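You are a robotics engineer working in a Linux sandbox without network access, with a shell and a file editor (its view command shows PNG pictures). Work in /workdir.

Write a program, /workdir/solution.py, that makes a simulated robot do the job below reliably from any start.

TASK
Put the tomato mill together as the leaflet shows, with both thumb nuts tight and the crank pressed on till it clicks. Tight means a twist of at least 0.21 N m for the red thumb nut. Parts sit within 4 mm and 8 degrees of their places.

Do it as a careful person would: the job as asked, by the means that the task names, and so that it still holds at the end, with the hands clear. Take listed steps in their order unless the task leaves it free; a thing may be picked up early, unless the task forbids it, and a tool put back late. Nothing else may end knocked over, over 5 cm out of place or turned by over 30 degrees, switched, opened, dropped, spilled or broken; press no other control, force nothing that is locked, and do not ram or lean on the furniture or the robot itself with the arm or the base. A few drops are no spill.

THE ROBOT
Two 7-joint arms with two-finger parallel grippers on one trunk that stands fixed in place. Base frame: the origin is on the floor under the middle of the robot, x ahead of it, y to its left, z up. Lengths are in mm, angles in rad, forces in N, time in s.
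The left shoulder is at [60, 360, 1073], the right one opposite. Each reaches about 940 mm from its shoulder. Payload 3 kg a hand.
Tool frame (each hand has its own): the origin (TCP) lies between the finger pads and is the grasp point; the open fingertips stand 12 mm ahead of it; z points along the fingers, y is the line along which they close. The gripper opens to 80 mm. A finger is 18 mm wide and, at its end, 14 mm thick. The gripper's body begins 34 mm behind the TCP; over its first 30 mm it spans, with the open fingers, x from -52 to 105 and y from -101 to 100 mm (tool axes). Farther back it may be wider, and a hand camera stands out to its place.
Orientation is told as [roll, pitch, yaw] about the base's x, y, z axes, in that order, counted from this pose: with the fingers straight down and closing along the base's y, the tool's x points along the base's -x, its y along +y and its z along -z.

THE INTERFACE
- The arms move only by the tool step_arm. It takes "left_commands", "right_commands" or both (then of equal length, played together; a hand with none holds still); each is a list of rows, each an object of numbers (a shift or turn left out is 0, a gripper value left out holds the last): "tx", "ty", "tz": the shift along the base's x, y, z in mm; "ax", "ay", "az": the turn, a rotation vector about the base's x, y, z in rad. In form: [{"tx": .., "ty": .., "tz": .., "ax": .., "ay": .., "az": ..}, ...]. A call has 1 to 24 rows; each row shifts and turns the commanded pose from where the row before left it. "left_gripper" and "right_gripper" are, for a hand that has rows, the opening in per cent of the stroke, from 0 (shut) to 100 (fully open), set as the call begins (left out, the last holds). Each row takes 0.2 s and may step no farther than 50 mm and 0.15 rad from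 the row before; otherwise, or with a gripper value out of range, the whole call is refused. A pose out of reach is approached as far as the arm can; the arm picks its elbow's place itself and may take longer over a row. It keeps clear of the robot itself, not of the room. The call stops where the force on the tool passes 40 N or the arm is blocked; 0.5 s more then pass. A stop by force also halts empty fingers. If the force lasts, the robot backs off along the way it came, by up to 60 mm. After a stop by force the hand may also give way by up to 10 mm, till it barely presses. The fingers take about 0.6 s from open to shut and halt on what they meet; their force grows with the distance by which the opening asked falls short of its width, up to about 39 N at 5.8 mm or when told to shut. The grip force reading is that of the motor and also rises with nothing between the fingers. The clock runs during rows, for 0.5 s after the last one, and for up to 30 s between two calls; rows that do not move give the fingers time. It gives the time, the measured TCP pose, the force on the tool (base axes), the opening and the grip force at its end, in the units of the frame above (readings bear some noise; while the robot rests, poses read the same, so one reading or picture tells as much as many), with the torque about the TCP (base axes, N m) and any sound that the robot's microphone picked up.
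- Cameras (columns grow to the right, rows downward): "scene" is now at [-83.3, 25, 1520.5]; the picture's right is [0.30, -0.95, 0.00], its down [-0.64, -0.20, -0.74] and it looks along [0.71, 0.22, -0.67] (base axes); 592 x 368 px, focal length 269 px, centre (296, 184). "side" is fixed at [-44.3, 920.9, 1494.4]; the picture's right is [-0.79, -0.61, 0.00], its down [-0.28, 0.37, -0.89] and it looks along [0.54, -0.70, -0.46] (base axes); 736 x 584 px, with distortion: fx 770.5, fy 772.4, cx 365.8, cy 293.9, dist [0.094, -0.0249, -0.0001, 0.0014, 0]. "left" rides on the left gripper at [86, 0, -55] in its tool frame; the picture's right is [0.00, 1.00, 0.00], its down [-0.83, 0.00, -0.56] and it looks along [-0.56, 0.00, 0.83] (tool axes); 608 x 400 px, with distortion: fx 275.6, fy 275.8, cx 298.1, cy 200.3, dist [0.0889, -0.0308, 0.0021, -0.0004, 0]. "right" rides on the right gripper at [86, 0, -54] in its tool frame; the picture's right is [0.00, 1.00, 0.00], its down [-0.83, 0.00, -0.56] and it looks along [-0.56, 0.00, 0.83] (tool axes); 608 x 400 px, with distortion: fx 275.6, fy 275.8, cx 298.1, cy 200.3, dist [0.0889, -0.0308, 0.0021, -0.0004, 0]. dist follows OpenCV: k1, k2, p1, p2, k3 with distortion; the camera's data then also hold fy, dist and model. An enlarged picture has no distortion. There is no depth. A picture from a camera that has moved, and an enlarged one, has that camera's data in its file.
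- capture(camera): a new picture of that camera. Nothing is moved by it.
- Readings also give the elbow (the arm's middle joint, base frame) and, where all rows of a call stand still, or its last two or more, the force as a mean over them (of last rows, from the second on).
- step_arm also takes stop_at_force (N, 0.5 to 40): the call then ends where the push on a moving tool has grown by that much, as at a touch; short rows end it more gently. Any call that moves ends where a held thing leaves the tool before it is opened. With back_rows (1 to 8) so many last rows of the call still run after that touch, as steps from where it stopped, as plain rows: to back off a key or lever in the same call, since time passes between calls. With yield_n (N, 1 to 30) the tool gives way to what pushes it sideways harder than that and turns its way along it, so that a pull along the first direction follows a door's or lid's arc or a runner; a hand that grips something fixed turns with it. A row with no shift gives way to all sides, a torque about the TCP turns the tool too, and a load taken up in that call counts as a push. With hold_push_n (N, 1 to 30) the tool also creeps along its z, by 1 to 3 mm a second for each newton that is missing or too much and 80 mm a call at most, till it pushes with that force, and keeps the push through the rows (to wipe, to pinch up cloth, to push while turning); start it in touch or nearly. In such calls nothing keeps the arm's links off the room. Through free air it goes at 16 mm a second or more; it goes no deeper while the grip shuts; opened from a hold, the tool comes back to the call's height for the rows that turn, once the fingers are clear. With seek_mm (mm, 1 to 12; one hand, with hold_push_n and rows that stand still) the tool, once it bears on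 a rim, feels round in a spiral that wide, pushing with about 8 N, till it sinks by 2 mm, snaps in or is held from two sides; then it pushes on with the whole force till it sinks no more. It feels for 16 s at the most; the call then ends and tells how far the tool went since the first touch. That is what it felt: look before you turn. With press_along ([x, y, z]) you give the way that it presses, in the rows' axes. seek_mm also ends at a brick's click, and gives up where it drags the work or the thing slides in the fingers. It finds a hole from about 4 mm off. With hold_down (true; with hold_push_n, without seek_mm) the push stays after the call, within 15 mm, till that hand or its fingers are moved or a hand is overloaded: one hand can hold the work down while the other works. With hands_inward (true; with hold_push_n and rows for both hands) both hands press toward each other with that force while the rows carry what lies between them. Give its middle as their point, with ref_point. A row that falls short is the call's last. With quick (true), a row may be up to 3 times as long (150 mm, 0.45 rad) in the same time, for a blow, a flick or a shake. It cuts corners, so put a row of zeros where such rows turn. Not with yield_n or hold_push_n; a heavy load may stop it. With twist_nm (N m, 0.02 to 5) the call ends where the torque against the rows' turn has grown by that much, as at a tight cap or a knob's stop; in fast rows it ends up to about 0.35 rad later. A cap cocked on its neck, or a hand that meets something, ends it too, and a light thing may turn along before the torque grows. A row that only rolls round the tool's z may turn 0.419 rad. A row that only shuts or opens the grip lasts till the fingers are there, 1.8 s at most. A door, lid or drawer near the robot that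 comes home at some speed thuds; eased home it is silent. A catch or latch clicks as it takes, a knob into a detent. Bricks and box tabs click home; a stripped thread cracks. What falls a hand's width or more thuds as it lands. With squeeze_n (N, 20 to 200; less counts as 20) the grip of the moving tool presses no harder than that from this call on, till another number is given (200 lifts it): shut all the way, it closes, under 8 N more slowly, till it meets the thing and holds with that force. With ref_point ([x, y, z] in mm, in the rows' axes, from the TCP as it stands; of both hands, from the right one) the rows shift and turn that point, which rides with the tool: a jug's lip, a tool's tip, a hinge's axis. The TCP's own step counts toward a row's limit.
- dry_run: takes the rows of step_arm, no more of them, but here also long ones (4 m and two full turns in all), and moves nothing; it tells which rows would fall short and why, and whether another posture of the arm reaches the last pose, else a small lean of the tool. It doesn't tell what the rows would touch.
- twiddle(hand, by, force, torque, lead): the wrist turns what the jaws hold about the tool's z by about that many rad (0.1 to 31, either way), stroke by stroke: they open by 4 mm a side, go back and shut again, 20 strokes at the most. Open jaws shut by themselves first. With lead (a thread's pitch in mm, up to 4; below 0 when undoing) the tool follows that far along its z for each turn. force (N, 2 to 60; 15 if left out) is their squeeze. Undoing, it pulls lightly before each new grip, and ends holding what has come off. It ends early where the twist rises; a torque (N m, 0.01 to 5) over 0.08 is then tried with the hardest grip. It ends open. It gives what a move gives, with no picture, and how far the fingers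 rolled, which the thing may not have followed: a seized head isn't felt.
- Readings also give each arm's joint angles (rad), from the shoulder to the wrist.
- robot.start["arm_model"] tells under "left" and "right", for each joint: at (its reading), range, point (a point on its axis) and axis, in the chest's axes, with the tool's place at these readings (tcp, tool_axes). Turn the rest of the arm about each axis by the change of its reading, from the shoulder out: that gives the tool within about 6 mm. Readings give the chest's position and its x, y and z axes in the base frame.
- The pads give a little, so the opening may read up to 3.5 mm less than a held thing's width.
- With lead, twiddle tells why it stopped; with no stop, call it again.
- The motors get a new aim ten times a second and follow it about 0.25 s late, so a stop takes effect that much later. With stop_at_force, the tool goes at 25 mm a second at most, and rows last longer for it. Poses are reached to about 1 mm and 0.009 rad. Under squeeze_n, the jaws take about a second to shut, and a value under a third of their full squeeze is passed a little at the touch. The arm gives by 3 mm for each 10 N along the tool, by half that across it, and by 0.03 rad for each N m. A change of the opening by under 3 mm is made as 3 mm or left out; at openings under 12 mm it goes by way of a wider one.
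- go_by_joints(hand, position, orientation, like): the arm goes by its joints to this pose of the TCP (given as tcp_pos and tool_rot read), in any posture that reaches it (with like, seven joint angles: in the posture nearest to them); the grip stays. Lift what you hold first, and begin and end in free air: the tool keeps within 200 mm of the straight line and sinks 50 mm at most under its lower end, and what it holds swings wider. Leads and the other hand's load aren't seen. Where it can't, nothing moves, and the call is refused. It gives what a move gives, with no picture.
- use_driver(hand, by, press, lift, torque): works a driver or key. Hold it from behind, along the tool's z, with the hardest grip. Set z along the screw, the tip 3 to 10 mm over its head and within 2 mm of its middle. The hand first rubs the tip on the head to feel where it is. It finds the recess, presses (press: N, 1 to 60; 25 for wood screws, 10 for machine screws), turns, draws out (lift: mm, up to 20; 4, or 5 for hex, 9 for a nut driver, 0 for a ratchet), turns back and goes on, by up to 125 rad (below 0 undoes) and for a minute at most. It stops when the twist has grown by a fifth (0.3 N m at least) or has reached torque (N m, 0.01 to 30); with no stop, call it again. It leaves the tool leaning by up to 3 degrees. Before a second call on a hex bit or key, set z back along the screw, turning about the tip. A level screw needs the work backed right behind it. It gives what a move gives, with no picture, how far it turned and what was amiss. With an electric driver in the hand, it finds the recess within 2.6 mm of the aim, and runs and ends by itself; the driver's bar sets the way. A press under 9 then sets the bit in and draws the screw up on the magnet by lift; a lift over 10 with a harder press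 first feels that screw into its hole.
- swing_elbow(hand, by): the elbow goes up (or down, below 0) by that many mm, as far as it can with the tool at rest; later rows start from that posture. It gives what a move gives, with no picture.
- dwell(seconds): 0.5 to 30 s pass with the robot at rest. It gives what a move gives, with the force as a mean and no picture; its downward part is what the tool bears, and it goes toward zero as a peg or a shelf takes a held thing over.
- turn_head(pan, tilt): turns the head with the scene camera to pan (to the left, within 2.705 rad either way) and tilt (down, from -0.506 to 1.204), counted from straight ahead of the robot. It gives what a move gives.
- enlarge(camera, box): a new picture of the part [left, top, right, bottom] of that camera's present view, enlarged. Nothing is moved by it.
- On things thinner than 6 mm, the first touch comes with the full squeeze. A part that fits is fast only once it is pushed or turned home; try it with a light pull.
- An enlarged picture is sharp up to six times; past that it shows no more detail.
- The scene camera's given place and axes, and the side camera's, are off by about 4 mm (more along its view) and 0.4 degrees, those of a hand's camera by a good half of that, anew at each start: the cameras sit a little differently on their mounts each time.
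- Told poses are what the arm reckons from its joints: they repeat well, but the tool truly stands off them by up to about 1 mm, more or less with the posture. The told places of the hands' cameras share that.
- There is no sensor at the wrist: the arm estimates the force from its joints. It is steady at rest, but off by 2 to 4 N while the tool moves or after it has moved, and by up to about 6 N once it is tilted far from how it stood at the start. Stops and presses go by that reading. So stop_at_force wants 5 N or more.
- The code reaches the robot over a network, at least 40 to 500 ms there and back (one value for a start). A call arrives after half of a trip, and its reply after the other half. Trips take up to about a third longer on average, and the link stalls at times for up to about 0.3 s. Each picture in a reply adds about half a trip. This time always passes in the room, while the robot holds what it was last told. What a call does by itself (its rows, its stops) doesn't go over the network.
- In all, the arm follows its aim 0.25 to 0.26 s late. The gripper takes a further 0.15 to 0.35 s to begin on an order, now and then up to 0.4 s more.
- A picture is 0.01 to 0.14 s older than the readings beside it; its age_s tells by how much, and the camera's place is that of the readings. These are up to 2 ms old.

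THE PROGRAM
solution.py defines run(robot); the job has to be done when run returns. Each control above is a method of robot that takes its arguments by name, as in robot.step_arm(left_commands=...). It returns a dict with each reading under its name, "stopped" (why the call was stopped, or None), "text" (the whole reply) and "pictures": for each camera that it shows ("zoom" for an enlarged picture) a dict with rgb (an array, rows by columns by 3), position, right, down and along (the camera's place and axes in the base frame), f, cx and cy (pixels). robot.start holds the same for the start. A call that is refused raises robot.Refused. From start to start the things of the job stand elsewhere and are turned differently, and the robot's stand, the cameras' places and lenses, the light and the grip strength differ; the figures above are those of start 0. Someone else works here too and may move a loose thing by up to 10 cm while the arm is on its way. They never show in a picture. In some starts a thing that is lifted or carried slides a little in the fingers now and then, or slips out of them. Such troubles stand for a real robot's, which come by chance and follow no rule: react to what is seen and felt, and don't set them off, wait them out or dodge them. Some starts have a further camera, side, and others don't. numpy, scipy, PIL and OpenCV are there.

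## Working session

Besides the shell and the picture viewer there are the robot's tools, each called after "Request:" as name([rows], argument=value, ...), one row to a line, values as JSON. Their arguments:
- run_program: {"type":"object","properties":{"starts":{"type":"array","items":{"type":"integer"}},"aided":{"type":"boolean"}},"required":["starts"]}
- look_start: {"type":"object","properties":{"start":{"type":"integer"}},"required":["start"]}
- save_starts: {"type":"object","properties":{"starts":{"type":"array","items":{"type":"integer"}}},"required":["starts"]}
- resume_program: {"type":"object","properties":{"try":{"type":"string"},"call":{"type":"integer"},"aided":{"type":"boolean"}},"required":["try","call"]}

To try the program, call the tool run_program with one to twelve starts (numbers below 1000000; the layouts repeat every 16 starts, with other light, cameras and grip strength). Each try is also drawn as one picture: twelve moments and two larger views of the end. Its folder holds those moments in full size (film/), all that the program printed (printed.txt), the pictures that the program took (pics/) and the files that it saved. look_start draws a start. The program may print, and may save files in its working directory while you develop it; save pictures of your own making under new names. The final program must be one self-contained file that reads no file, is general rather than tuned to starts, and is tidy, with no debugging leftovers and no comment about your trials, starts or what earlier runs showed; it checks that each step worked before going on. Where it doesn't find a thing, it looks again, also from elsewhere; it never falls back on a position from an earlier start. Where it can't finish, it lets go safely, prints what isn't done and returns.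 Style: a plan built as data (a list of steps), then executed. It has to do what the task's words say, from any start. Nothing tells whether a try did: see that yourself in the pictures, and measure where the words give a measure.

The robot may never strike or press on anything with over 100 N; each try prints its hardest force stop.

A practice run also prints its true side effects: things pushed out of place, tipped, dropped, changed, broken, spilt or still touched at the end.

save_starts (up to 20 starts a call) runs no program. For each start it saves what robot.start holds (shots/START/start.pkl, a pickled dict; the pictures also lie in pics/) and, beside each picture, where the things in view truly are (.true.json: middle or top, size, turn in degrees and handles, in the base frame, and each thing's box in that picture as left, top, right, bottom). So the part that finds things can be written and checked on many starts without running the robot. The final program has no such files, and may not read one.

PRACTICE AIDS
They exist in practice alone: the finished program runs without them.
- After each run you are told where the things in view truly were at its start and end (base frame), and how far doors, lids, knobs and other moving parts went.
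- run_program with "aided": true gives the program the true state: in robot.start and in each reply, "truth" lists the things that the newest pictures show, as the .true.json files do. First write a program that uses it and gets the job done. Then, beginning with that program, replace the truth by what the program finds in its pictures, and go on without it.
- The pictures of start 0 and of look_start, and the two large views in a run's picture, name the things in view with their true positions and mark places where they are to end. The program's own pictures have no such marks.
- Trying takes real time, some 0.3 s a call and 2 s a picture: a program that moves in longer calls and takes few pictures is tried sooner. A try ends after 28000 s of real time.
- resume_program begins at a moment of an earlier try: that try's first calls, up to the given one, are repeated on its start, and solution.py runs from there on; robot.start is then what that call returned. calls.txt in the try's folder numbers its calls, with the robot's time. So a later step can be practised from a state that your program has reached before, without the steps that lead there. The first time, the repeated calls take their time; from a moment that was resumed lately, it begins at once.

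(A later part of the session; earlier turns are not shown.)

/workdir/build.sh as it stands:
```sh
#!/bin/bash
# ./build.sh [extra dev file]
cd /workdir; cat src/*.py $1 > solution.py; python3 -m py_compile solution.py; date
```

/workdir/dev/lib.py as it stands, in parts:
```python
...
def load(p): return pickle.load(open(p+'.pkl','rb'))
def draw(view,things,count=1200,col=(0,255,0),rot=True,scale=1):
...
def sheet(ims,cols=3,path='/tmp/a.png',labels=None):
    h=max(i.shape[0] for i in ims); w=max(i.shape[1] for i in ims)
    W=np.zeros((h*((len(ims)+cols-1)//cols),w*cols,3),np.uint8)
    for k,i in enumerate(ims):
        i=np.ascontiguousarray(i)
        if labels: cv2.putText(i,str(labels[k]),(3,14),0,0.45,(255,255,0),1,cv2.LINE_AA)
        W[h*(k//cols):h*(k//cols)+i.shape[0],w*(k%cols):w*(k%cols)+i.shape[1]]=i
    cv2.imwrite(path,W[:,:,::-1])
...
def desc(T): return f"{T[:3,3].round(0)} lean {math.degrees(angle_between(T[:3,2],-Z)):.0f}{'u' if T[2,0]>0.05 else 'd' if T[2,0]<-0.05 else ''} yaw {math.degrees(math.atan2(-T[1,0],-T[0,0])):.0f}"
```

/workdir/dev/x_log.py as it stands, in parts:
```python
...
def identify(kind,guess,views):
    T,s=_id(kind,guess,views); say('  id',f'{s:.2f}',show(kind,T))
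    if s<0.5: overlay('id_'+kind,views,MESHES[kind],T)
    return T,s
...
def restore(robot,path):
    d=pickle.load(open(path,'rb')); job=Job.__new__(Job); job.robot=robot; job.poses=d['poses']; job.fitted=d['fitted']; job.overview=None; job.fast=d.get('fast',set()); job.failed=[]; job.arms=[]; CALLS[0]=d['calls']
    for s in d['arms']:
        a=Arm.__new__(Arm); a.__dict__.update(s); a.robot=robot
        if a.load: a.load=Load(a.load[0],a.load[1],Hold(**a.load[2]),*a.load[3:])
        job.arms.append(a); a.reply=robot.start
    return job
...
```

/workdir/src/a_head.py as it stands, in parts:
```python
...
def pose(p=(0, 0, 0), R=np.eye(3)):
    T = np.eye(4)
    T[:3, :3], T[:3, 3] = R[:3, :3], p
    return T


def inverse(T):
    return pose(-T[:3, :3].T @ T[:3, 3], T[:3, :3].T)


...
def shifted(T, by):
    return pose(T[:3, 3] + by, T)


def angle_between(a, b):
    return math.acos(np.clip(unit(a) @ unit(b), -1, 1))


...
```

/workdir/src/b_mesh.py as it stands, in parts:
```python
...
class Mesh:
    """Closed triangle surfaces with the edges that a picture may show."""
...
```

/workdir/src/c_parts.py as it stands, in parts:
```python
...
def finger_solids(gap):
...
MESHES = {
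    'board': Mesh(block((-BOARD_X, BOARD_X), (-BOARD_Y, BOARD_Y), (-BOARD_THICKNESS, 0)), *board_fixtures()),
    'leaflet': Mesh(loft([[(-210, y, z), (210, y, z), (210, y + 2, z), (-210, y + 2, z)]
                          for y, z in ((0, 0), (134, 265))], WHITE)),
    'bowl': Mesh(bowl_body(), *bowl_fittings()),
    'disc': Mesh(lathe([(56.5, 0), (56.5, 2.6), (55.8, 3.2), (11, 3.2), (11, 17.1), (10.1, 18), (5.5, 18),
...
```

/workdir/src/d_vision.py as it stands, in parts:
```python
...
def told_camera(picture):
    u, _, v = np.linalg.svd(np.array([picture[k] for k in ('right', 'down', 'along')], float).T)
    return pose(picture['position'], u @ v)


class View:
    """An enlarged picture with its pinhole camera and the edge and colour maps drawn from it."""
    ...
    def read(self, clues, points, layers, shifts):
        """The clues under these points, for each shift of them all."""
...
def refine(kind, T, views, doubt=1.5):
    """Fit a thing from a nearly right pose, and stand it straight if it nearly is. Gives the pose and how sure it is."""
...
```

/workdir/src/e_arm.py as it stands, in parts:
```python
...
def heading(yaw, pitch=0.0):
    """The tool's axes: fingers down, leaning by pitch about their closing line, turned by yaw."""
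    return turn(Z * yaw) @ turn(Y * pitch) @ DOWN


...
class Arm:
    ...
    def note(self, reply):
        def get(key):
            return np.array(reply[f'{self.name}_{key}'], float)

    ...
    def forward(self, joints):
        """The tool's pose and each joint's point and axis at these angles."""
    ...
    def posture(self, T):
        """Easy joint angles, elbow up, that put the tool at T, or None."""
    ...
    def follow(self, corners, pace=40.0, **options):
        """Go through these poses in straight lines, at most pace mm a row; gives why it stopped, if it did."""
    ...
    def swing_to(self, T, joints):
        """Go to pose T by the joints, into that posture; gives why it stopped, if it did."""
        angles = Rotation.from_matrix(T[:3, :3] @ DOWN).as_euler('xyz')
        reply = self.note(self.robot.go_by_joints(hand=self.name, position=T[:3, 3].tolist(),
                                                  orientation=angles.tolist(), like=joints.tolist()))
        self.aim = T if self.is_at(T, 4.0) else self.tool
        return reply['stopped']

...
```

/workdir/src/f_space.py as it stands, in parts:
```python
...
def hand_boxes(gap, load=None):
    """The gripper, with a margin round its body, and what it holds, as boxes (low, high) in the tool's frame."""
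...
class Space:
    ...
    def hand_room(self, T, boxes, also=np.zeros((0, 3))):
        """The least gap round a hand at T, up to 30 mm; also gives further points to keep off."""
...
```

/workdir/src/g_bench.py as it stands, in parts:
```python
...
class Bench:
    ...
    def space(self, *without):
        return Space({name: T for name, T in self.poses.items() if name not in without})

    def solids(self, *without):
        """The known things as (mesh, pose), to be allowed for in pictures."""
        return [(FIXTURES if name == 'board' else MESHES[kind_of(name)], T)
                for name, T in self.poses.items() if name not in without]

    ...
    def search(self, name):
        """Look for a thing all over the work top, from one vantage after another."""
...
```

View /tmp/a.png

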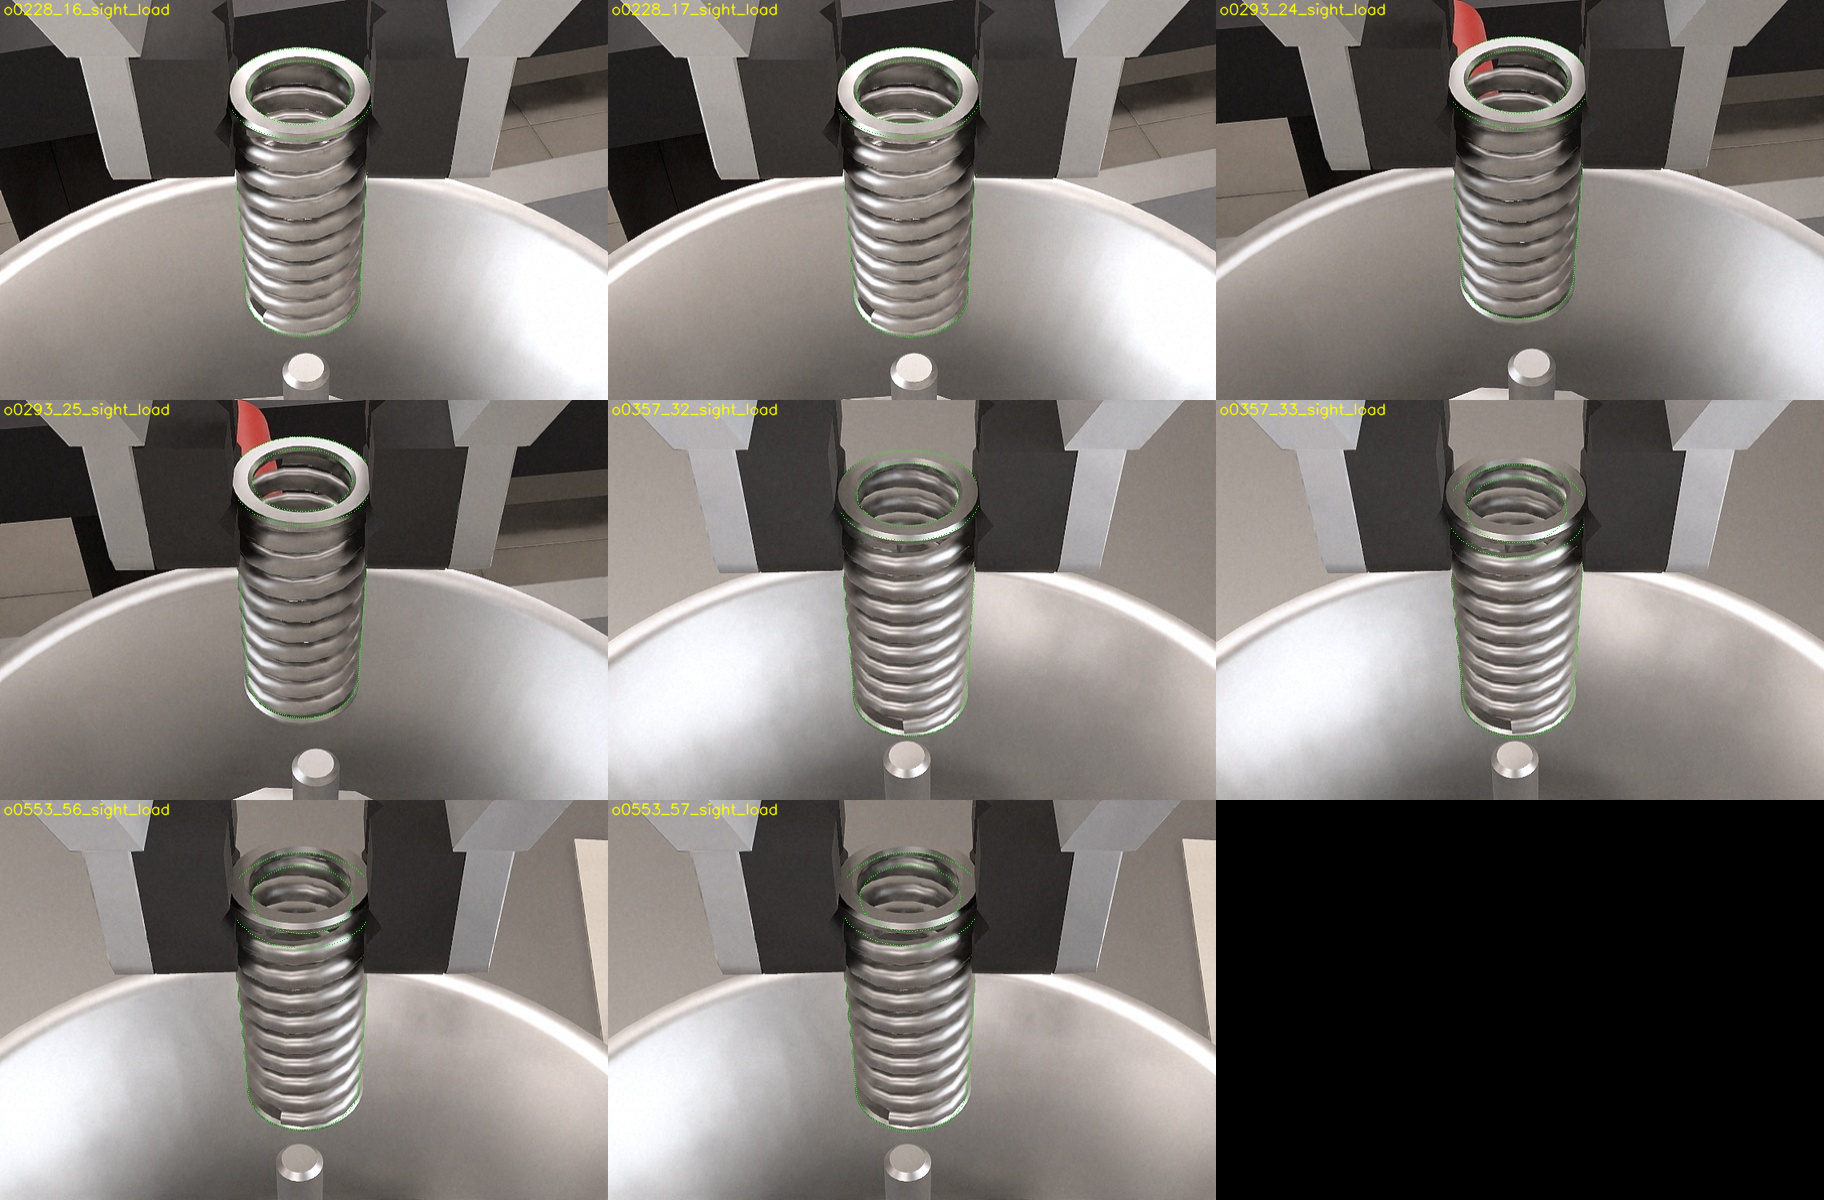

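```bash
cd /workdir && for s in 7 8 12 13; do echo == $s; awk '/STEP bush/{p=1} /FITTED bush/{print; p=0} p' runs/026_start$s/log.txt | cut -c1-250 | tail -19; done
```

```text
== 7
[416]   id 0.72 bowl [521.8  10.1 753.7] tilt 0.1 yaw -90.5
[427]    mark 0.76 n1 d [0.05 0.23 0.63] r [-0.02  0.02  0.  ]
[427]    mark 0.78 n1 d [-0.54  0.93  1.1 ] r [-0.07 -0.05 -0.  ]
[427]    mark 0.83 n1 d [-0.65  0.03  0.36] r [0.02 0.04 0.  ]
[427]    TOP rotor [520.88   9.34 921.73] d [-0.58  0.63  1.05]
[427]    mark 0.83 n1 d [-0.56  0.07  3.56] r [-0.1   0.08 -0.  ]
[427]    mark 0.93 n1 d [2.24 0.59 3.89] r [-0.07 -0.1  -0.  ]
[427]    mark 0.95 n1 d [0.5  3.74 6.47] r [-0.09  0.06 -0.01]
[427]    TOP bar [521.92  10.46 894.88] d [0.53 0.27 1.67]
[431]    confirm 0.92 n1 d [ 0.04 -0.54  0.04] r [0.15 0.11 0.03]
[443]    sight_load 0.83 n1 d [ 0.19 -0.02  0.46] r [ 0.22  0.19 -0.02]
[443]    sight_load 0.84 n1 d [ 0.17 -0.03  0.48] r [ 0.15  0.22 -0.  ]
[444]    confirm 0.71 n1 d [-0.05 -0.1   0.07] r [-0.01  0.01  0.  ]
[455]    * step_arm ['stop_at_force'] left [521.6, 9.8, 913.4] F [0.8, -1.8, 0.5] M [-0.03, 0.15, 0.13] gap 23.0 {'stopped': 'the force on the tool changed by as much as was asked; the commanded pose now lies on the '}
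[456]    * step_arm ['hold_push_n', 'seek_mm'] left [520.5, 12.6, 908.1] F [5.4, -3.2, 0.3] M [0.02, 0.28, 0.04] gap 23.0 {'stopped': 'it sank and bears again, or is held from two sides; the commanded pose is now the measured', 'the left tool went si
[456]    release bush [ -3.1  -1.  135. ] tilt 0.5 yaw 44.4 F [ 5.4 -3.2  0.3] gap 23.0
[458] STEP bush
[463]   id 0.76 bush [521.3  10.3 889.5] tilt 0.0 yaw -1.1
[463] FITTED bush [-0.3 -0.3  1.3] tilt 0.1 yaw 89.3
== 8
[688]   id 0.74 bowl [572.2  40.4 754.2] tilt 0.4 yaw -89.9
[699]    mark 0.73 n1 d [0.17 0.67 0.11] r [-0.08  0.03 -0.  ]
[699]    mark 0.81 n1 d [-1.17 -0.36 -0.09] r [-0.02 -0.06  0.  ]
[699]    mark 0.82 n1 d [ 0.28 -0.38  0.23] r [ 0.01 -0.25  0.  ]
[699]    TOP rotor [573.49  40.47 922.37] d [0.06 0.16 0.72]
[699]    mark 0.90 n1 d [-0.14  3.17  3.51] r [-0.17  0.09  0.01]
[699]    mark 0.93 n1 d [4.28 2.03 3.42] r [-0.14 -0.09  0.  ]
[699]    mark 0.94 n1 d [2.7  5.54 4.92] r [0.08 0.11 0.  ]
[699]    TOP bar [573.87  40.28 895.49] d [2.35 2.27 0.53]
[703]    confirm 0.86 n1 d [-0.92  0.37 -0.21] r [-0.38 -0.01 -0.11]
[711]    sight_load 0.80 n1 d [-0.49  0.2   0.25] r [0.1  0.37 0.06]
[711]    sight_load 0.80 n1 d [-0.33  0.18  0.15] r [0.05 0.47 0.01]
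[712]    confirm 0.71 n1 d [0.7  0.06 0.11] r [-0.03 -0.   -0.  ]
[724]    * step_arm ['stop_at_force'] left [574.2, 40.4, 914.3] F [-0.5, 1.4, 1.1] M [-0.19, 0.22, 0.06] gap 22.9 {'stopped': 'the force on the tool changed by as much as was asked; the commanded pose now lies on the '}
[725]    * step_arm ['hold_push_n', 'seek_mm'] left [574.9, 44.2, 909.1] F [-1.4, 1.4, 1.7] M [-0.35, 0.13, 0.04] gap 22.9 {'stopped': 'it sank and bears again, or is held from two sides; the commanded pose is now the measured', 'the left tool went s
[725]    release bush [ -3.9   2.  135.4] tilt 0.2 yaw -74.9 F [-1.4  1.4  1.7] gap 22.9
[727] STEP bush
[732]   id 0.52 bush [573.1  41.  890.5] tilt 0.0 yaw 159.5
[732] FITTED bush [-1.   0.   1.9] tilt 0.4 yaw -110.6
== 12
[587]   id 0.68 bowl [528.7  28.1 754. ] tilt 0.2 yaw -90.3
[598]    mark 0.68 n1 d [-0.2   1.45  0.7 ] r [-0.14  0.02  0.  ]
[598]    mark 0.74 n1 d [-0.45  0.05  0.8 ] r [-0.02 -0.03  0.  ]
[598]    mark 0.80 n1 d [0.32 0.02 0.27] r [-0. -0. -0.]
[598]    TOP rotor [528.31  28.5  921.79] d [0.1  0.71 0.89]
[598]    mark 0.23 n1 d [-0.34  1.33 -3.03] r [ 0.02  0.05 -0.  ]
[598]    mark 0.85 n1 d [4.15 2.   3.8 ] r [-0.03 -0.1  -0.  ]
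[598]    mark 0.92 n1 d [2.83 4.7  4.12] r [ 0.06 -0.07  0.  ]
[598]    TOP bar [529.6   28.79 894.69] d [2.54 2.05 0.98]
[602]    confirm 0.86 n1 d [ 0.43 -0.45  0.39] r [-0.03  0.08 -0.12]
[614]    sight_load 0.83 n1 d [1.43 0.14 0.62] r [ 0.33  0.21 -0.02]
[614]    sight_load 0.83 n1 d [1.48 0.12 0.58] r [ 0.21  0.27 -0.  ]
[615]    confirm 0.68 n1 d [0.25 0.16 0.22] r [-0.05  0.01  0.01]
[625]    * step_arm ['stop_at_force'] left [530.0, 26.6, 914.1] F [0.4, -0.5, -0.1] M [0.05, -0.05, 0.2] gap 22.5 {'stopped': 'the force on the tool changed by as much as was asked; the commanded pose now lies on the '}
[626]    * step_arm ['hold_push_n', 'seek_mm'] left [529.1, 29.1, 909.1] F [1.5, -0.7, 1.4] M [0.04, 0.15, 0.23] gap 22.5 {'stopped': 'it sank and bears again, or is held from two sides; the commanded pose is now the measured', 'the left tool went si
[626]    release bush [ -2.9  -0.  135.3] tilt 0.3 yaw 135.0 F [ 1.5 -0.7  1.4] gap 22.5
[628] STEP bush
[633]   id 0.46 bush [528.1  29.2 890.1] tilt 0.0 yaw 82.6
[633] FITTED bush [-1.3 -1.1  1.6] tilt 0.2 yaw 172.9
== 13
[349]   id 0.68 bowl [580.  -20.3 755. ] tilt 0.2 yaw -89.9
[360]    mark 0.71 n1 d [-0.61  0.47  1.38] r [-0.09  0.04  0.  ]
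[360]    mark 0.79 n1 d [-0.06  1.17  1.41] r [-0.11 -0.03  0.  ]
[360]    mark 0.80 n1 d [-0.63  0.26  0.56] r [ 0.    0.03 -0.  ]
[360]    TOP rotor [578.7  -19.59 922.02] d [-0.51  0.79  1.09]
[360]    mark 0.81 n1 d [-2.27  0.31  3.96] r [-0.02  0.03 -0.  ]
[360]    mark 0.91 n1 d [2.6  0.71 4.29] r [-0.01 -0.    0.  ]
[360]    mark 0.95 n1 d [0.05 4.35 6.18] r [-0.12 -0.01  0.  ]
[360]    TOP bar [580.15 -20.58 895.01] d [-0.12  0.27  0.95]
[364]    confirm 0.91 n1 d [ 0.52  0.77 -0.1 ] r [-0.19 -0.33 -0.02]
[375]    sight_load 0.86 n1 d [0.45 0.13 0.01] r [-0.14  0.2  -0.01]
[375]    sight_load 0.86 n1 d [ 0.55  0.13 -0.05] r [-0.11  0.24  0.  ]
[376]    confirm 0.74 n1 d [-0.38  0.21 -0.09] r [-0.02  0.01  0.01]
[388]    * step_arm ['stop_at_force'] left [579.6, -21.2, 914.9] F [0.2, 0.6, 0.0] M [0.14, -0.14, 0.41] gap 22.4 {'stopped': 'the force on the tool changed by as much as was asked; the commanded pose now lies on the '}
[389]    * step_arm ['hold_push_n', 'seek_mm'] left [580.6, -21.2, 909.8] F [-0.4, 0.6, -0.4] M [0.2, -0.23, -0.01] gap 22.4 {'stopped': 'it sank and bears again, or is held from two sides; the commanded pose is now the measured', 'the left tool went
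[389]    release bush [  0.2   1.3 135.4] tilt 0.2 yaw 30.1 F [-0.4  0.6 -0.4] gap 22.4
[391] STEP bush
[396]   id 0.77 bush [580.1 -20.3 888.5] tilt 0.0 yaw -0.8
[396] FITTED bush [ 0.2  0.5 -1. ] tilt 0.2 yaw 89.0
```

```bash
cd /workdir && awk '$1>=372 && $1<=390' runs/026_start6/all.txt | cut -c1-260; awk '/STEP first nut/{p=1} p' runs/026_start6/log.txt | head -24 | cut -c1-250; ls runs/026_start6 | head -20; cat runs/026_start6/calls.txt | sed -n 380,390p | cut -c1-400
```

```text
373 step_arm right 20 [-48.8  72.2   0. ] {} [491.5, -6.0, 1047.6] [0.0, -0.002, -0.191] F [1.0, -0.1, -0.6] gap 80.0 None 
375 go_by_joints right 0 [0 0 0] {} [579.6, 90.7, 951.6] [-0.002, -0.002, -1.244] F [0.4, -0.1, -0.2] gap 80.0 None 
376 step_arm right 1 [  0.    0.  -14.5] {} [579.4, 90.5, 937.6] [-0.002, -0.002, -1.243] F [0.4, 0.6, -0.7] gap 80.0 None 
378 step_arm right 24 [-0.2 -0.1 -0.3] {} [579.3, 90.3, 937.1] [-0.002, -0.002, 0.949] F [0.0, -0.2, -1.1] gap 80.0 None 
379 step_arm right 12 [0.2 0.1 0.3] {} [579.7, 90.1, 937.2] [0.002, 0.003, 2.04] F [0.7, 0.9, 0.6] gap 80.0 None 
381 step_arm right 20 [0. 0. 0.] {} [580.0, 90.4, 938.0] [0.002, 0.002, -2.738] F [0.4, -0.4, 0.5] gap 80.0 None 
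383 step_arm right 5 [0 0 0] {'right_gripper': 57.0} [579.5, 90.6, 937.6] [0.002, 0.0, -2.74] F [0.9, -0.1, 1.1] gap 46.1 None 
384 step_arm right 1 [ 0.   0.  14.5] {} [579.7, 90.3, 952.2] [0.002, 0.0, -2.74] F [0.9, -0.4, -1.2] gap 46.1 None 
385 go_by_joints right 0 [0 0 0] {} [534.5, -193.8, 952.0] [-0.004, -0.002, 1.042] F [0.7, 1.4, -0.1] gap 46.1 None 
386 step_arm right 4 [   0.     0.  -137.4] {} [534.6, -193.2, 871.2] [-0.002, 0.0, 1.045] F [1.1, 0.2, 1.0] gap 46.1 stopped in row 4 (right hand): the force on the tool passed its limit at 40 N (the readings are from 
387 step_arm right 3 [ 0.   0.  80.8] {} [535.2, -193.5, 951.4] [0.0, 0.002, 1.045] F [0.6, 1.4, -1.0] gap 46.1 None 
388 go_by_joints right 0 [0 0 0] {} [539.7, -80.3, 1047.0] [0.0, 0.0, 1.403] F [0.8, 0.1, -0.3] gap 46.1 None 
389 step_arm right 5 [0 0 0] {'right_gripper': 100.0} [539.4, -79.3, 1047.0] [0.0, 0.0, 1.403] F [0.6, -0.2, 0.0] gap 80.0 None 
[364] STEP first nut
[369]   id 0.75 nut [ 535.  -193.8  754.1] tilt 0.0 yaw 112.8
[369] MOVE first nut right c0.4 ask 0 [ 535. -194.  770.] lean 0 yaw 60 -> FIT [579.  92. 910.] lean 0 yaw -157 0.9s
[374]   id 0.79 bowl [579.7 -19.7 754.4] tilt 0.1 yaw -89.9
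[382]    mark 0.64 n1 d [-0.11  1.12  1.54] r [ 0.02  0.07 -0.01]
[382]    mark 0.62 n1 d [ 0.63 -2.14  2.2 ] r [-0.04 -0.02  0.01]
[382]    mark 0.58 n1 d [ 1.84 -0.23  1.96] r [ 0.02 -0.02  0.  ]
[382]    TOP bowl [579.99  89.69 905.75] d [ 0.2  -0.68  0.25]
[386]    * step_arm [] right [534.6, -193.2, 871.2] F [1.1, 0.2, 1.0] M [-0.03, 0.07, -0.29] gap 46.1 {'stopped': 'the force on the tool passed its limit at 40 N (the readings are from after the stop); the', 'stops so far': '1, the hardest at 40 N'}
[386] SETBACK Setback('the right hand did not get there (stopped in row 4 (right hand): the force on the tool passed its limit at 40 N (the readings are from after the stop); the commanded pose is now the measured one)')
[392]   id 0.07 bowl [567.1 -32.7 752. ] tilt 6.4 yaw -102.5
[419]   id 0.69 bowl [ 590.1 -105.   754.6] tilt 0.6 yaw -125.7
[419] STEP first nut
[424]   id 0.71 nut [ 534.8 -193.9  754.1] tilt 0.0 yaw -101.2
[424] SETBACK Setback('no hand can get at the first nut')
[428]   id 0.77 bowl [ 590.9 -105.5  754. ] tilt 0.2 yaw -125.8
[428] STEP first nut
[433]   id 0.76 nut [ 534.8 -193.9  754.1] tilt 0.0 yaw 0.6
[433] SETBACK Setback('no hand can get at the first nut')
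[437]   id 0.76 bowl [ 591.  -105.5  754.5] tilt 0.2 yaw -125.8
[437] STEP first nut
[442]   id 0.71 nut [ 534.8 -193.8  754. ] tilt 0.0 yaw 2.1
[442] SETBACK Setback('no hand can get at the first nut')
[446]   id 0.78 bowl [ 591.3 -105.5  754.2] tilt 0.1 yaw -125.8
all.txt
calls.txt
cp_110_disc.pkl
cp_145_disc.pkl
cp_151_rotor.pkl
cp_195_rotor.pkl
cp_201_spring.pkl
cp_246_spring.pkl
cp_252_bar.pkl
cp_300_bar.pkl
cp_306_bush.pkl
cp_359_bush.pkl
cp_364_first_nut.pkl
cp_419_first_nut.pkl
cp_428_first_nut.pkl
cp_437_first_nut.pkl
cp_446_first_nut.pkl
cp_455_first_nut.pkl
cp_464_first_nut.pkl
cp_473_first_nut.pkl
380 681.5 s enlarge
381 686.3 s step_arm
382 686.5 s enlarge
383 688.9 s step_arm
384 689.8 s step_arm
385 693.0 s go_by_joints
386 694.5 s step_arm
387 695.7 s step_arm
388 697.8 s go_by_joints
389 700.6 s step_arm
390 700.8 s enlarge
```

```bash
cd /workdir && cat > /tmp/x.py <<'EOF'
def _run(robot):
    for cam in ('scene','right'):
        r=robot.capture(camera=cam)
        for t in r.get('truth',[]): print(cam,{k:v for k,v in t.items() if k in('name','middle','top','turn','yaw')})
        cv2.imwrite(f'{cam}.png',r['pictures'][cam]['rgb'][:,:,::-1])
EOF
cat dev/x_log.py /tmp/x.py > /tmp/y.py; ./build.sh /tmp/y.py
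```

```text
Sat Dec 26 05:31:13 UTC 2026
```

Request:
resume_program(try="026_start6", call=385, aided=true)

```text
start 6: the program ran to its end; ended at 694 s after 2 calls; force stops 0; side effects: none; picture: runs/027_start6/film.png
truly, at the start (base frame, mm): tomato mill bowl middle [551.0, -20.0, 829.0], turned -90.0 degrees; sieve disc middle [441.0, 214.0, 763.0], turned -20.0 degrees; mill rotor middle [700.0, 329.0, 803.0], turned 42.0 degrees; short spring middle [696.0, 235.0, 771.0], turned 7.0 degrees; cross bar middle [645.0, -320.0, 764.0], turned -90.0 degrees; bearing bush middle [489.0, 322.0, 761.0], turned -22.0 degrees; red thumb nut middle [535.0, -194.0, 762.0], turned 167.0 degrees; red thumb nut middle [387.0, -203.0, 762.0], turned 10.0 degrees; mill crank middle [381.0, -267.0, 760.0], turned -134.0 degrees; leaflet middle [874.0, -256.0, 873.0], turned -94.0 degrees
truly, at the end (base frame, mm): tomato mill bowl middle [568.0, -89.0, 829.0], turned -126.0 degrees; sieve disc middle [592.0, -107.0, 825.0], turned -60.0 degrees; mill rotor middle [592.0, -108.0, 871.0], turned -135.0 degrees; short spring middle [594.0, -107.0, 871.0], turned -22.0 degrees; cross bar middle [592.0, -107.0, 891.0], turned -126.0 degrees; bearing bush middle [593.0, -107.0, 896.0], turned 29.0 degrees; red thumb nut middle [535.0, -194.0, 762.0], turned 167.0 degrees; red thumb nut middle [387.0, -203.0, 762.0], turned 10.0 degrees; mill crank middle [381.0, -267.0, 760.0], turned -134.0 degrees; grey prep board middle [545.0, -20.0, 754.0], turned -90.0 degrees; leaflet middle [874.0, -256.0, 873.0], turned -94.0 degrees
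scene {'name': 'tomato mill bowl', 'yaw': -126.0}
scene {'name': 'sieve disc', 'yaw': -60.0}
scene {'name': 'mill rotor', 'yaw': -135.0}
scene {'name': 'short spring', 'yaw': -22.0}
scene {'name': 'cross bar', 'yaw': -126.0}
scene {'name': 'bearing bush', 'yaw': 29.0}
scene {'name': 'red thumb nut', 'yaw': 167.0}
scene {'name': 'red thumb nut', 'yaw': 10.0}
scene {'name': 'mill crank', 'yaw': -134.0}
scene {'name': 'grey prep board', 'yaw': -90.0}
scene {'name': 'leaflet', 'yaw': -94.0}
right {'name': 'tomato mill bowl', 'yaw': -126.0}
right {'name': 'sieve disc', 'yaw': -60.0}
right {'name': 'mill rotor', 'yaw': -135.0}
right {'name': 'short spring', 'yaw': -22.0}
right {'name': 'cross bar', 'yaw': -126.0}
right {'name': 'bearing bush', 'yaw': 29.0}
right {'name': 'red thumb nut', 'yaw': 167.0}
right {'name': 'red thumb nut', 'yaw': 10.0}
right {'name': 'mill crank', 'yaw': -134.0}
right {'name': 'grey prep board', 'yaw': -90.0}
right {'name': 'leaflet', 'yaw': -94.0}
end cpu 1 MB 92
```

```bash
cd /workdir && grep -n "^385" runs/026_start6/all.txt; cat > /tmp/x.py <<'EOF'
def _run(robot):
    def tr(tag):
        r=robot.capture(camera='scene')
        for t in r.get('truth',[]):
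            if 'bowl' in t['name']: print(tag,t)
    tr('before')
    j=restore(robot,'/workdir/runs/026_start6/cp_364_first_nut.pkl'); a=j.arms[1]; a.note(robot.start); a.aim=a.tool
    print(a.joints)
    goal=pose((534.9,-193.8,952+60),heading(1.045)); q=a.posture(goal); print(q)
    a.follow([shifted(a.aim,60*Z)]); tr('raised')
    t=a.reply['time']; a.swing_to(goal,q); print(a.reply['text'][:600], a.reply['time']-t); tr('after')
EOF
cat dev/x_log.py /tmp/x.py > /tmp/y.py; ./build.sh /tmp/y.py
```

```text
253:385 go_by_joints right 0 [0 0 0] {} [534.5, -193.8, 952.0] [-0.004, -0.002, 1.042] F [0.7, 1.4, -0.1] gap 46.1 None 
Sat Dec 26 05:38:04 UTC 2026
```

Request:
resume_program(try="026_start6", call=384, aided=true)

```text
start 6: the program ran to its end; ended at 695 s after 5 calls; force stops 0; side effects: none; picture: runs/028_start6/film.png
truly, at the start (base frame, mm): tomato mill bowl middle [551.0, -20.0, 829.0], turned -90.0 degrees; sieve disc middle [441.0, 214.0, 763.0], turned -20.0 degrees; mill rotor middle [700.0, 329.0, 803.0], turned 42.0 degrees; short spring middle [696.0, 235.0, 771.0], turned 7.0 degrees; cross bar middle [645.0, -320.0, 764.0], turned -90.0 degrees; bearing bush middle [489.0, 322.0, 761.0], turned -22.0 degrees; red thumb nut middle [535.0, -194.0, 762.0], turned 167.0 degrees; red thumb nut middle [387.0, -203.0, 762.0], turned 10.0 degrees; mill crank middle [381.0, -267.0, 760.0], turned -134.0 degrees; leaflet middle [874.0, -256.0, 873.0], turned -94.0 degrees
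truly, at the end (base frame, mm): tomato mill bowl middle [551.0, -20.0, 829.0], turned -90.0 degrees; sieve disc middle [579.0, -20.0, 825.0], turned -24.0 degrees; mill rotor middle [579.0, -21.0, 871.0], turned -89.0 degrees; short spring middle [578.0, -19.0, 871.0], turned 24.0 degrees; cross bar middle [579.0, -20.0, 891.0], turned -90.0 degrees; bearing bush middle [579.0, -20.0, 896.0], turned 50.0 degrees; red thumb nut middle [535.0, -194.0, 762.0], turned 167.0 degrees; red thumb nut middle [387.0, -203.0, 762.0], turned 10.0 degrees; mill crank middle [381.0, -267.0, 760.0], turned -134.0 degrees; grey prep board middle [545.0, -20.0, 754.0], turned -90.0 degrees; leaflet middle [874.0, -256.0, 873.0], turned -94.0 degrees
before {'name': 'tomato mill bowl', 'centre': [551.0, -20.0, 829.0], 'size': [252.0, 284.0, 151.0], 'yaw': -90.0, 'tilt': 0, 'foot_top_z': [754.0, 905.0]}
[ 0.07  0.72  0.83  1.58 -0.58  1.1  -2.5 ]
[ 0.28 -0.06  0.06  2.3   0.    0.9  -0.71]
raised {'name': 'tomato mill bowl', 'centre': [551.0, -20.0, 829.0], 'size': [252.0, 284.0, 151.0], 'yaw': -90.0, 'tilt': 0, 'foot_top_z': [754.0, 905.0]}
time: 694.6
left_tcp_pos: [319.4, 359.6, 1193.0]
left_tool_rot: [0.0, 0.002, -0.403]
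left_force: [-1.8, -0.5, -0.1]
left_wrist_torque: [-0.02, -0.2, -0.14]
left_finger_gap: 33.6
left_finger_force: 0.1
left_joint angles: [0.014, -0.965, -0.009, 2.545, -0.007, 1.564, -0.394]
left_elbow: [-153.1, 362.9, 1321.1]
right_tcp_pos: [535.3, -194.3, 1012.3]
right_tool_rot: [0.002, -0.002, 1.042]
right_force: [0.1, 0.4, -0.3]
right_wrist_torque: [0.03, -0.07, -0.1]
right_finger_gap: 46.1
right_finger_force: 0.0
right_joint angles: [0.141, -0.061, 0.192, 2.302, 0.017, 0.899, -0.719]
right_elbow: [119.0, -3 3.5
after {'name': 'tomato mill bowl', 'centre': [551.0, -20.0, 829.0], 'size': [252.0, 284.0, 151.0], 'yaw': -90.0, 'tilt': 0, 'foot_top_z': [754.0, 905.0]}
end cpu 1 MB 91
```

```bash
cd /workdir && cat > /tmp/t.py <<'EOF'
exec(open('/workdir/dev/lib.py').read())
j=restore('/workdir/runs/026_start6/cp_364_first_nut.pkl'); a=j.arms[1]
q0=np.array([ 0.07,0.72,0.83,1.58,-0.58,1.1,-2.5 ])
goal=pose((534.9,-193.8,952),heading(1.045)); q1=a.posture(goal)
sp=j.space(); bx=hand_boxes(46)
for q in np.linspace(q0,q1,13):
    T=a.forward(q)[0]; print(desc(T), round(sp.hand_room(T,bx),1))
print(a.model['range'])
EOF
timeout 100 python3 -u /tmp/t.py; grep -h go_by runs/026_start6/calls.txt | head -3; python3 - <<'EOF'
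import glob,re
# duration of go_by_joints calls
ds=[]
for f in glob.glob('/workdir/runs/026_start[678]/calls.txt'):
    L=[l.split() for l in open(f) if l[0].isdigit()]
    for a,b in zip(L,L[1:]):
        if b[3]=='go_by_joints': ds.append(float(b[1])-float(a[1]))
import numpy as np; print(np.percentile(ds,[0,10,50,90,100]))
EOF
```

```text
[577.  95. 955.] lean 0 yaw -157 30.0
[571.  78. 946.] lean 2 yaw -167 28.7
[567.  58. 939.] lean 3 yaw -177 19.4
[564.  37. 933.] lean 4 yaw 172 18.4
[562.  13. 930.] lean 5 yaw 161 14.3
[560. -11. 928.] lean 6 yaw 149 16.5
[558. -37. 929.] lean 6u yaw 137 0.0
[557. -63. 931.] lean 6u yaw 125 11.8
[554. -90. 934.] lean 5u yaw 112 25.2
[ 551. -117.  938.] lean 4u yaw 99 20.7
[ 547. -143.  942.] lean 3u yaw 86 25.5
[ 542. -169.  947.] lean 2 yaw 73 30.0
[ 535. -194.  952.] lean 0 yaw 60 30.0
[[-2.86  2.86]
 [-1.73  1.73]
 [-2.86  2.86]
 [ 0.1   3.04]
 [-2.86  2.86]
 [-0.58  3.12]
 [-3.65  2.08]]
33 19.6 s go_by_joints
34 21.7 s go_by_joints
38 31.1 s go_by_joints
[1.3 2.  2.9 4.7 8. ]
```

```bash
cd /workdir; ls runs/026_start8/pics | head -8; ls runs/026_start8/pics | wc -l; cat runs/026_start8/pics/$(ls runs/026_start8/pics | grep json | sed -n 30p); echo; cat dev/shapes.py; df -h /workdir | tail -1; for d in runs/02[456]*; do echo $d $(ls $d/pics 2>/dev/null | wc -l); done
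```

```text
000_left.json
000_left.png
000_right.json
000_right.png
000_scene.json
000_scene.png
000_side.json
000_side.png
502
{"position": [320.1, -224.1, 1256.6], "right": [-0.1519, 0.9884, -0.0035], "down": [0.8429, 0.1314, 0.5217], "along": [0.5161, 0.0763, -0.8531], "f": 910.7, "cx": 598.5, "cy": 27.4, "age_s": 0.116}
from lib import *
def m_rotor(p):
    a=np.radians(np.linspace(0,p['span'],13)); z=np.linspace(p['z0'],p['z1'],13); t=p['t']
    rings=[[(r*math.cos(q),r*math.sin(q),h+dz) for r,dz in ((p['ri'],0),(p['ri'],t),(p['ro'],t),(p['ro'],0))] for q,h in zip(a,z)]
    return [lathe([(p['rp']-1,0),(p['rp'],1),(p['rp'],p['h0'])]),
      lathe([(p['rh'],p['h0']),(p['rh'],p['h1']-p['c']),(p['rh']-p['c'],p['h1'])]),
      lathe([(p['rs'],p['h1']),(p['rs'],p['top']-p['ct']),(p['rs']-p['ct'],p['top'])]),loft(rings)]
P_rotor=dict(span=330,z0=-0.5,z1=27,t=2,ri=11.5,ro=50.5,rp=3.8,h0=12,h1=30,rh=12,c=1,rs=4,top=99,ct=1)
def m_crank(p):
    k=pose((p['kx'],0,0))
    return [lathe([(p['rh'],0),(p['rh'],p['g0']),(p['rh']-.8,p['g0']+.8),(p['rh'],p['g0']+1.6),(p['rh'],p['hh']-1),(p['rh']-1,p['hh']),(4.2,p['hh']-0.01),(4.2,14),(4.2,1),(p['rc'],0)][:6]+[(0.01,p['hh']),(0.01,14),(p['rb'],14),(p['rb'],1),(p['rc'],0)],hollow=True),
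      block((p['a0'],p['a1']),(-p['w'],p['w']),(p['b0'],p['b1'])),
      lathe([(p['k0'],p['b1']),(p['k1'],15),(p['k2'],27),(p['k3'],36),(p['k4'],p['kt']-4),(p['k5'],p['kt']-1.2),(p['k6'],p['kt'])],k,RED)]
P_crank=dict(kx=62,rh=11,g0=15,hh=20,rb=4.2,rc=5.2,a0=7.5,a1=70,w=8,b0=0.2,b1=5,k0=6.5,k1=9.8,k2=11.8,k3=12.5,k4=12.2,k5=10.8,k6=8.5,kt=45)
def m_bowl(p):
    s=[lathe([(p['r0'],p['z0']),(p['r1'],p['z1']),(p['r2'],p['z2']),(p['r3'],p['z3']),(p['r4'],p['z4']),(p['r5'],p['z1']),(p['r6'],p['zs']),(p['r7'],p['zs']),(p['r7'],p['z0'])],hollow=True,sides=64)]
    for k in (-1,1):
        s+=[block(sorted((k*p['e0'],k*p['e1'])),(-p['ew'],p['ew']),(p['ez0'],p['ez1'])),lathe([(p['sr'],p['ez1']),(p['sr'],p['st']-1),(p['sr']-1,p['st'])],pose((k*p['sx'],0,0)),sides=16)]
    s.append(lathe([(p['hr']-2,0),(p['hr'],2),(p['hr'],p['hl']-2),(p['hr']-2,p['hl'])],pose((0,-p['hy'],p['hz']),swing(Z,-Y)),RED))
    for a in (90,210,330):
        d=np.array([math.cos(math.radians(a)),math.sin(math.radians(a)),0])
        s+=[lathe([(p['fr'],0),(p['fr'],p['fh'])],pose(d*p['fx']),RED),rod(d*p['fx']+Z*p['fh'],d*p['kx']+Z*p['kz'],4)]
    return s
P_bowl=dict(r0=61,z0=60,r1=61,z1=75,r2=95,z2=133,r3=93,z3=134.2,r4=91.5,z4=133,r5=58.5,r6=58,zs=63,r7=52,e0=93.5,e1=126,ew=13.2,ez0=130,ez1=134.4,sr=3,st=151,sx=110,hr=12,hl=65,hy=105,hz=122,fr=9,fh=13,fx=105,kx=97,kz=90)
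def ring(ro,ri,z0,z1,c,ci): return [(ro-c,z0),(ro,z0+c),(ro,z1-c),(ro-c,z1),(ri+ci,z1),(ri,z1-ci),(ri,z0+ci),(ri+ci,z0)]
def m_bush(p):
    return [lathe([(p['rs']-p['c'],0),(p['rs'],p['c']),(p['rs'],p['h0']),(p['ro']-p['c'],p['h0']),(p['ro'],p['h0']+p['c']),(p['ro'],p['h1']-p['c']),(p['ro']-p['c'],p['h1']),(p['ri']+p['ci'],p['h1']),(p['ri'],p['h1']-p['ci']),(p['ri'],p['ci']),(p['ri']+p['ci'],0)],paint=WHITE,hollow=True)]
P_bush=dict(rs=7,c=.8,h0=4.5,ro=12,h1=15,ri=4.5,ci=.8)
def m_nut(p): return [lathe([(p['ro'],0),(p['ro'],p['h']),(p['ri']+p['ci'],p['h']),(p['ri'],p['h']-p['ci']),(p['ri'],p['ci']),(p['ri']+p['ci'],0)],paint=RED,hollow=True)]
P_nut=dict(ro=15,h=17,ri=3.3,ci=1)
def m_spring(p): return [lathe([(p['ro'],0),(p['ro'],p['h']),(p['ri'],p['h']),(p['ri'],0)],hollow=True)]
P_spring=dict(ro=8.5,h=34,ri=6.2)
def m_disc(p): return [lathe([(p['R'],0),(p['R'],p['t']-.6),(p['R']-.6,p['t']),(p['rh'],p['t']),(p['rh'],p['h']-p['c']),(p['rh']-p['c'],p['h']),(p['ri']+p['ci'],p['h']),(p['ri'],p['h']-p['ci']),(p['ri'],0)],hollow=True,sides=40)]
P_disc=dict(R=56.5,t=3,rh=11,h=18,c=1,ri=4.5,ci=1)
def hole(x,r,z0,z1): return lathe([(r+.01,z0),(r+.01,z1+.01),(r,z1+.01),(r,z0)],pose((x,0,0)),hollow=True)
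def m_bar(p): return [block((-p['l'],p['l']),(-p['w'],p['w']),(0,p['t']))]+[lathe([(r,p['t']-.1),(r,p['t']+.02)],pose((x,0,0))) for x,r in((-p['x'],p['r']),(0,p['rc']),(p['x'],p['r']))]
P_bar=dict(l=126,w=13,t=5,x=110,r=3.7,rc=7.5)
def shapefit(fn,P,T,views,fixed=(),reach=3,iters=6,free_view=0.7,pr=1.5,count=900):
    P=dict(P); keys=[k for k in P if k not in fixed]; P0=dict(P); nv=len(views); offs=np.zeros((nv,3)); he=np.zeros(3)
    base=[v.camera.copy() for v in views]
    for it in range(iters):
        mesh=Mesh(*fn(P)); dV=[]
        for k in keys:
            Q=dict(P);Q[k]+=0.01; dV.append((np.concatenate([s[0] for s in fn(Q)])-mesh.verts)/0.01)
        dV=np.array(dV); c=apply(T,mesh.middle); terms=[]
        A=mesh.verts[mesh.edges[:,0]];Bv=mesh.verts[mesh.edges[:,1]]-A
        for i,v in enumerate(views):
            v.camera=shifted(base[i],offs[i]+base[i][:3,:3]@he)
            t=edge_terms(v,mesh,T,c,reach*0.6**it,count)
            if not t: continue
            pts=apply(inverse(T),v.outline(mesh,T,count)[0])
            s=(((pts[:,None]-A)*Bv).sum(2)/(Bv*Bv).sum(1)).clip(0,1); d=np.linalg.norm(A+s[...,None]*Bv-pts[:,None],axis=2); e=d.argmin(1); s=s[np.arange(len(e)),e][None,:,None]
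            dp=(dV[:,mesh.edges[e,0]]*(1-s)+dV[:,mesh.edges[e,1]]*s)@T[:3,:3].T
            pull=t['jac'][:,:3]; Jv=np.zeros((len(e),3*nv)); Jv[:,3*i:3*i+3]=-pull
            t['jac']=np.c_[t['jac'],np.einsum('kij,ij->ik',dp,pull),Jv,-pull@base[i][:3,:3]]; terms.append(t)
        sig=np.r_[[5]*3,[.1]*3,[pr]*len(keys),[free_view]*3*nv,[2]*3]
        rest=np.r_[np.zeros(6),[P0[k]-P[k] for k in keys],-offs.ravel(),-he]
        st=settle(terms,np.diag(sig**-2.)*3,rest,np.zeros(len(sig)),(.4,.3,.3,.2,.2,.15,.1,.1,.06,.03,0,0,0) if it<3 else (.1,.05,0,0,0))
        T=nudged(T,st[:6],c); n=len(keys)
        for k,d in zip(keys,st[6:]): P[k]+=d
        offs+=st[6+n:-3].reshape(-1,3); he+=st[-3:]
    for i,v in enumerate(views): v.camera=shifted(base[i],offs[i]+base[i][:3,:3]@he)
    mesh=Mesh(*fn(P))
    print({k:round(float(x),2) for k,x in P.items()}); print(' score',round(float(support(terms,st[None])[0]),2),'he',he,'mid',apply(T,mesh.middle),'axis',T[:3,2],'x',T[:3,0],'size',np.ptp(mesh.verts,axis=0))
    return P,T,mesh
def TT(c,yaw,mid=(0,0,0),R=np.eye(3)):
    R=turn(Z*math.radians(yaw))@R; return pose(np.array(c)-R@np.array(mid,float),R)
/dev/vda        252G  3.6G   78G   5% /
runs/024_start0 0
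runs/024_start1 0
runs/024_start2 402
runs/024_start3 0
runs/024_start4 0
runs/024_start5 110
runs/025_start0 240
runs/025_start1 238
runs/025_start3 208
runs/025_start4 317
runs/025_start5 360
runs/026_start10 660
runs/026_start12 468
runs/026_start13 356
runs/026_start14 324
runs/026_start6 424
runs/026_start7 432
runs/026_start8 502
runs/026_start9 580
```

```bash
cd /workdir && ls runs/026_start8/pics | sed -n 9,30p | tr '\n' ' '; ls runs/026_start8/pics | tail -4; grep -c enlarge runs/026_start8/calls.txt; python3 -c "
from PIL import Image; import glob
f=sorted(glob.glob('/workdir/runs/026_start8/pics/*.png'))[30]; print(f, Image.open(f).size)"
```

```text
003_zoom.json 003_zoom.png 004_zoom.json 004_zoom.png 008_zoom.json 008_zoom.png 009_zoom.json 009_zoom.png 010_zoom.json 010_zoom.png 011_zoom.json 011_zoom.png 013_zoom.json 013_zoom.png 015_zoom.json 015_zoom.png 016_zoom.json 016_zoom.png 017_zoom.json 017_zoom.png 018_zoom.json 018_zoom.png 988_zoom.json
988_zoom.png
992_zoom.json
992_zoom.png
247
/workdir/runs/026_start8/pics/039_zoom.png (608, 397)
```

```bash
cd /workdir && cat > dev/replay.py <<'EOF'
exec(open('/workdir/dev/lib.py').read())
import re
def rundir(r): return glob.glob(f'/workdir/runs/{r}')[0]
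def cp_before(r,call):
    cps=sorted((int(f.split('/')[-1].split('_')[1]),f) for f in glob.glob(rundir(r)+'/cp_*.pkl'))
    return restore(([f for n,f in cps if n<=call] or [cps[0][1]])[-1])
def zooms(r): return sorted(int(f.split('/')[-1][:-10]) for f in glob.glob(rundir(r)+'/pics/*_zoom.json'))
def view_at(r,call,job=None,arm=None):
    d=rundir(r); job=job or cp_before(r,call)
    p=json.load(open(f'{d}/pics/{call:03d}_zoom.json')); p['rgb']=cv2.imread(f'{d}/pics/{call:03d}_zoom.png')[:,:,::-1]
    last={}
    for l in open(d+'/all.txt'):
        w=l.split()
        if int(w[0])>call: break
        m=re.search(r'\} (\[.*?\]) ',l); last[w[2]]=(np.array(eval(m.group(1))),float(l.split(' gap ')[1].split()[0]))
    best=None
    for a in job.arms:
        if a.name not in last: continue
        tool=told_camera(p)@inverse(a.told_mount); e=np.linalg.norm(tool[:3,3]-last[a.name][0])
        if best is None or e<best[0]: best=(e,a,tool)
    _,a,tool=best
    v=View(p,tool,a.mount,[(Mesh(*finger_solids(last[a.name][1])),tool)]); v.arm=a; v.call=call
    return v
def id_case(r,call,name):
    job=cp_before(r,call); z=[c for c in zooms(r) if c<=call][-2:]
    vs=[view_at(r,c,job) for c in z]
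    for v in vs: v.hidden_by=v.hand+job.solids(name)
    return job,vs
def show(T): return f"{T[:3,3].round(1)} tilt {math.degrees(angle_between(T[:3,2],Z)):.1f} yaw {math.degrees(math.atan2(T[1,0],T[0,0])):.1f}"
EOF
cat > /tmp/t.py <<'EOF'
exec(open('/workdir/dev/replay.py').read())
ims=[]
for c in (458,525,394):
    j,vs=id_case('026_start8',c,'spring'); T,s=identify('spring',j.poses['spring'],vs); print(show(j.poses['spring']),'|',show(T),s)
    print('  refine from truth',*[(show(T2),round(s2,2)) for T2,s2 in [refine('spring',pose((441.8,240,755)),vs)]])
    ims+=[draw(v,[(MESHES['spring'],T)],500,scale=1.5)[100:500,200:700] for v in vs]
sheet(ims,cols=4)
EOF
timeout 300 python3 -u /tmp/t.py
```

```text
[443.4 242.8 755.3] tilt 0.6 yaw 20.4 | [440.4 237.9 753.8] tilt 0.0 yaw 5.9 0.7429979200435122
  refine from truth ('[440.3 237.8 753.6] tilt 0.0 yaw 6.1', 0.73)
[442.8 242.6 754.9] tilt 0.3 yaw 68.6 | [424.8 224.5 736.8] tilt 0.0 yaw 0.0 0.0
  refine from truth ('[441.8 240.  755. ] tilt 0.0 yaw 0.0', 0.0)
[443.7 242.5 754.8] tilt 0.3 yaw -173.5 | [439.7 239.5 753.2] tilt 0.0 yaw -167.3 0.7829422491912611
  refine from truth ('[439.7 239.5 753.1] tilt 0.0 yaw -0.2', 0.78)
```

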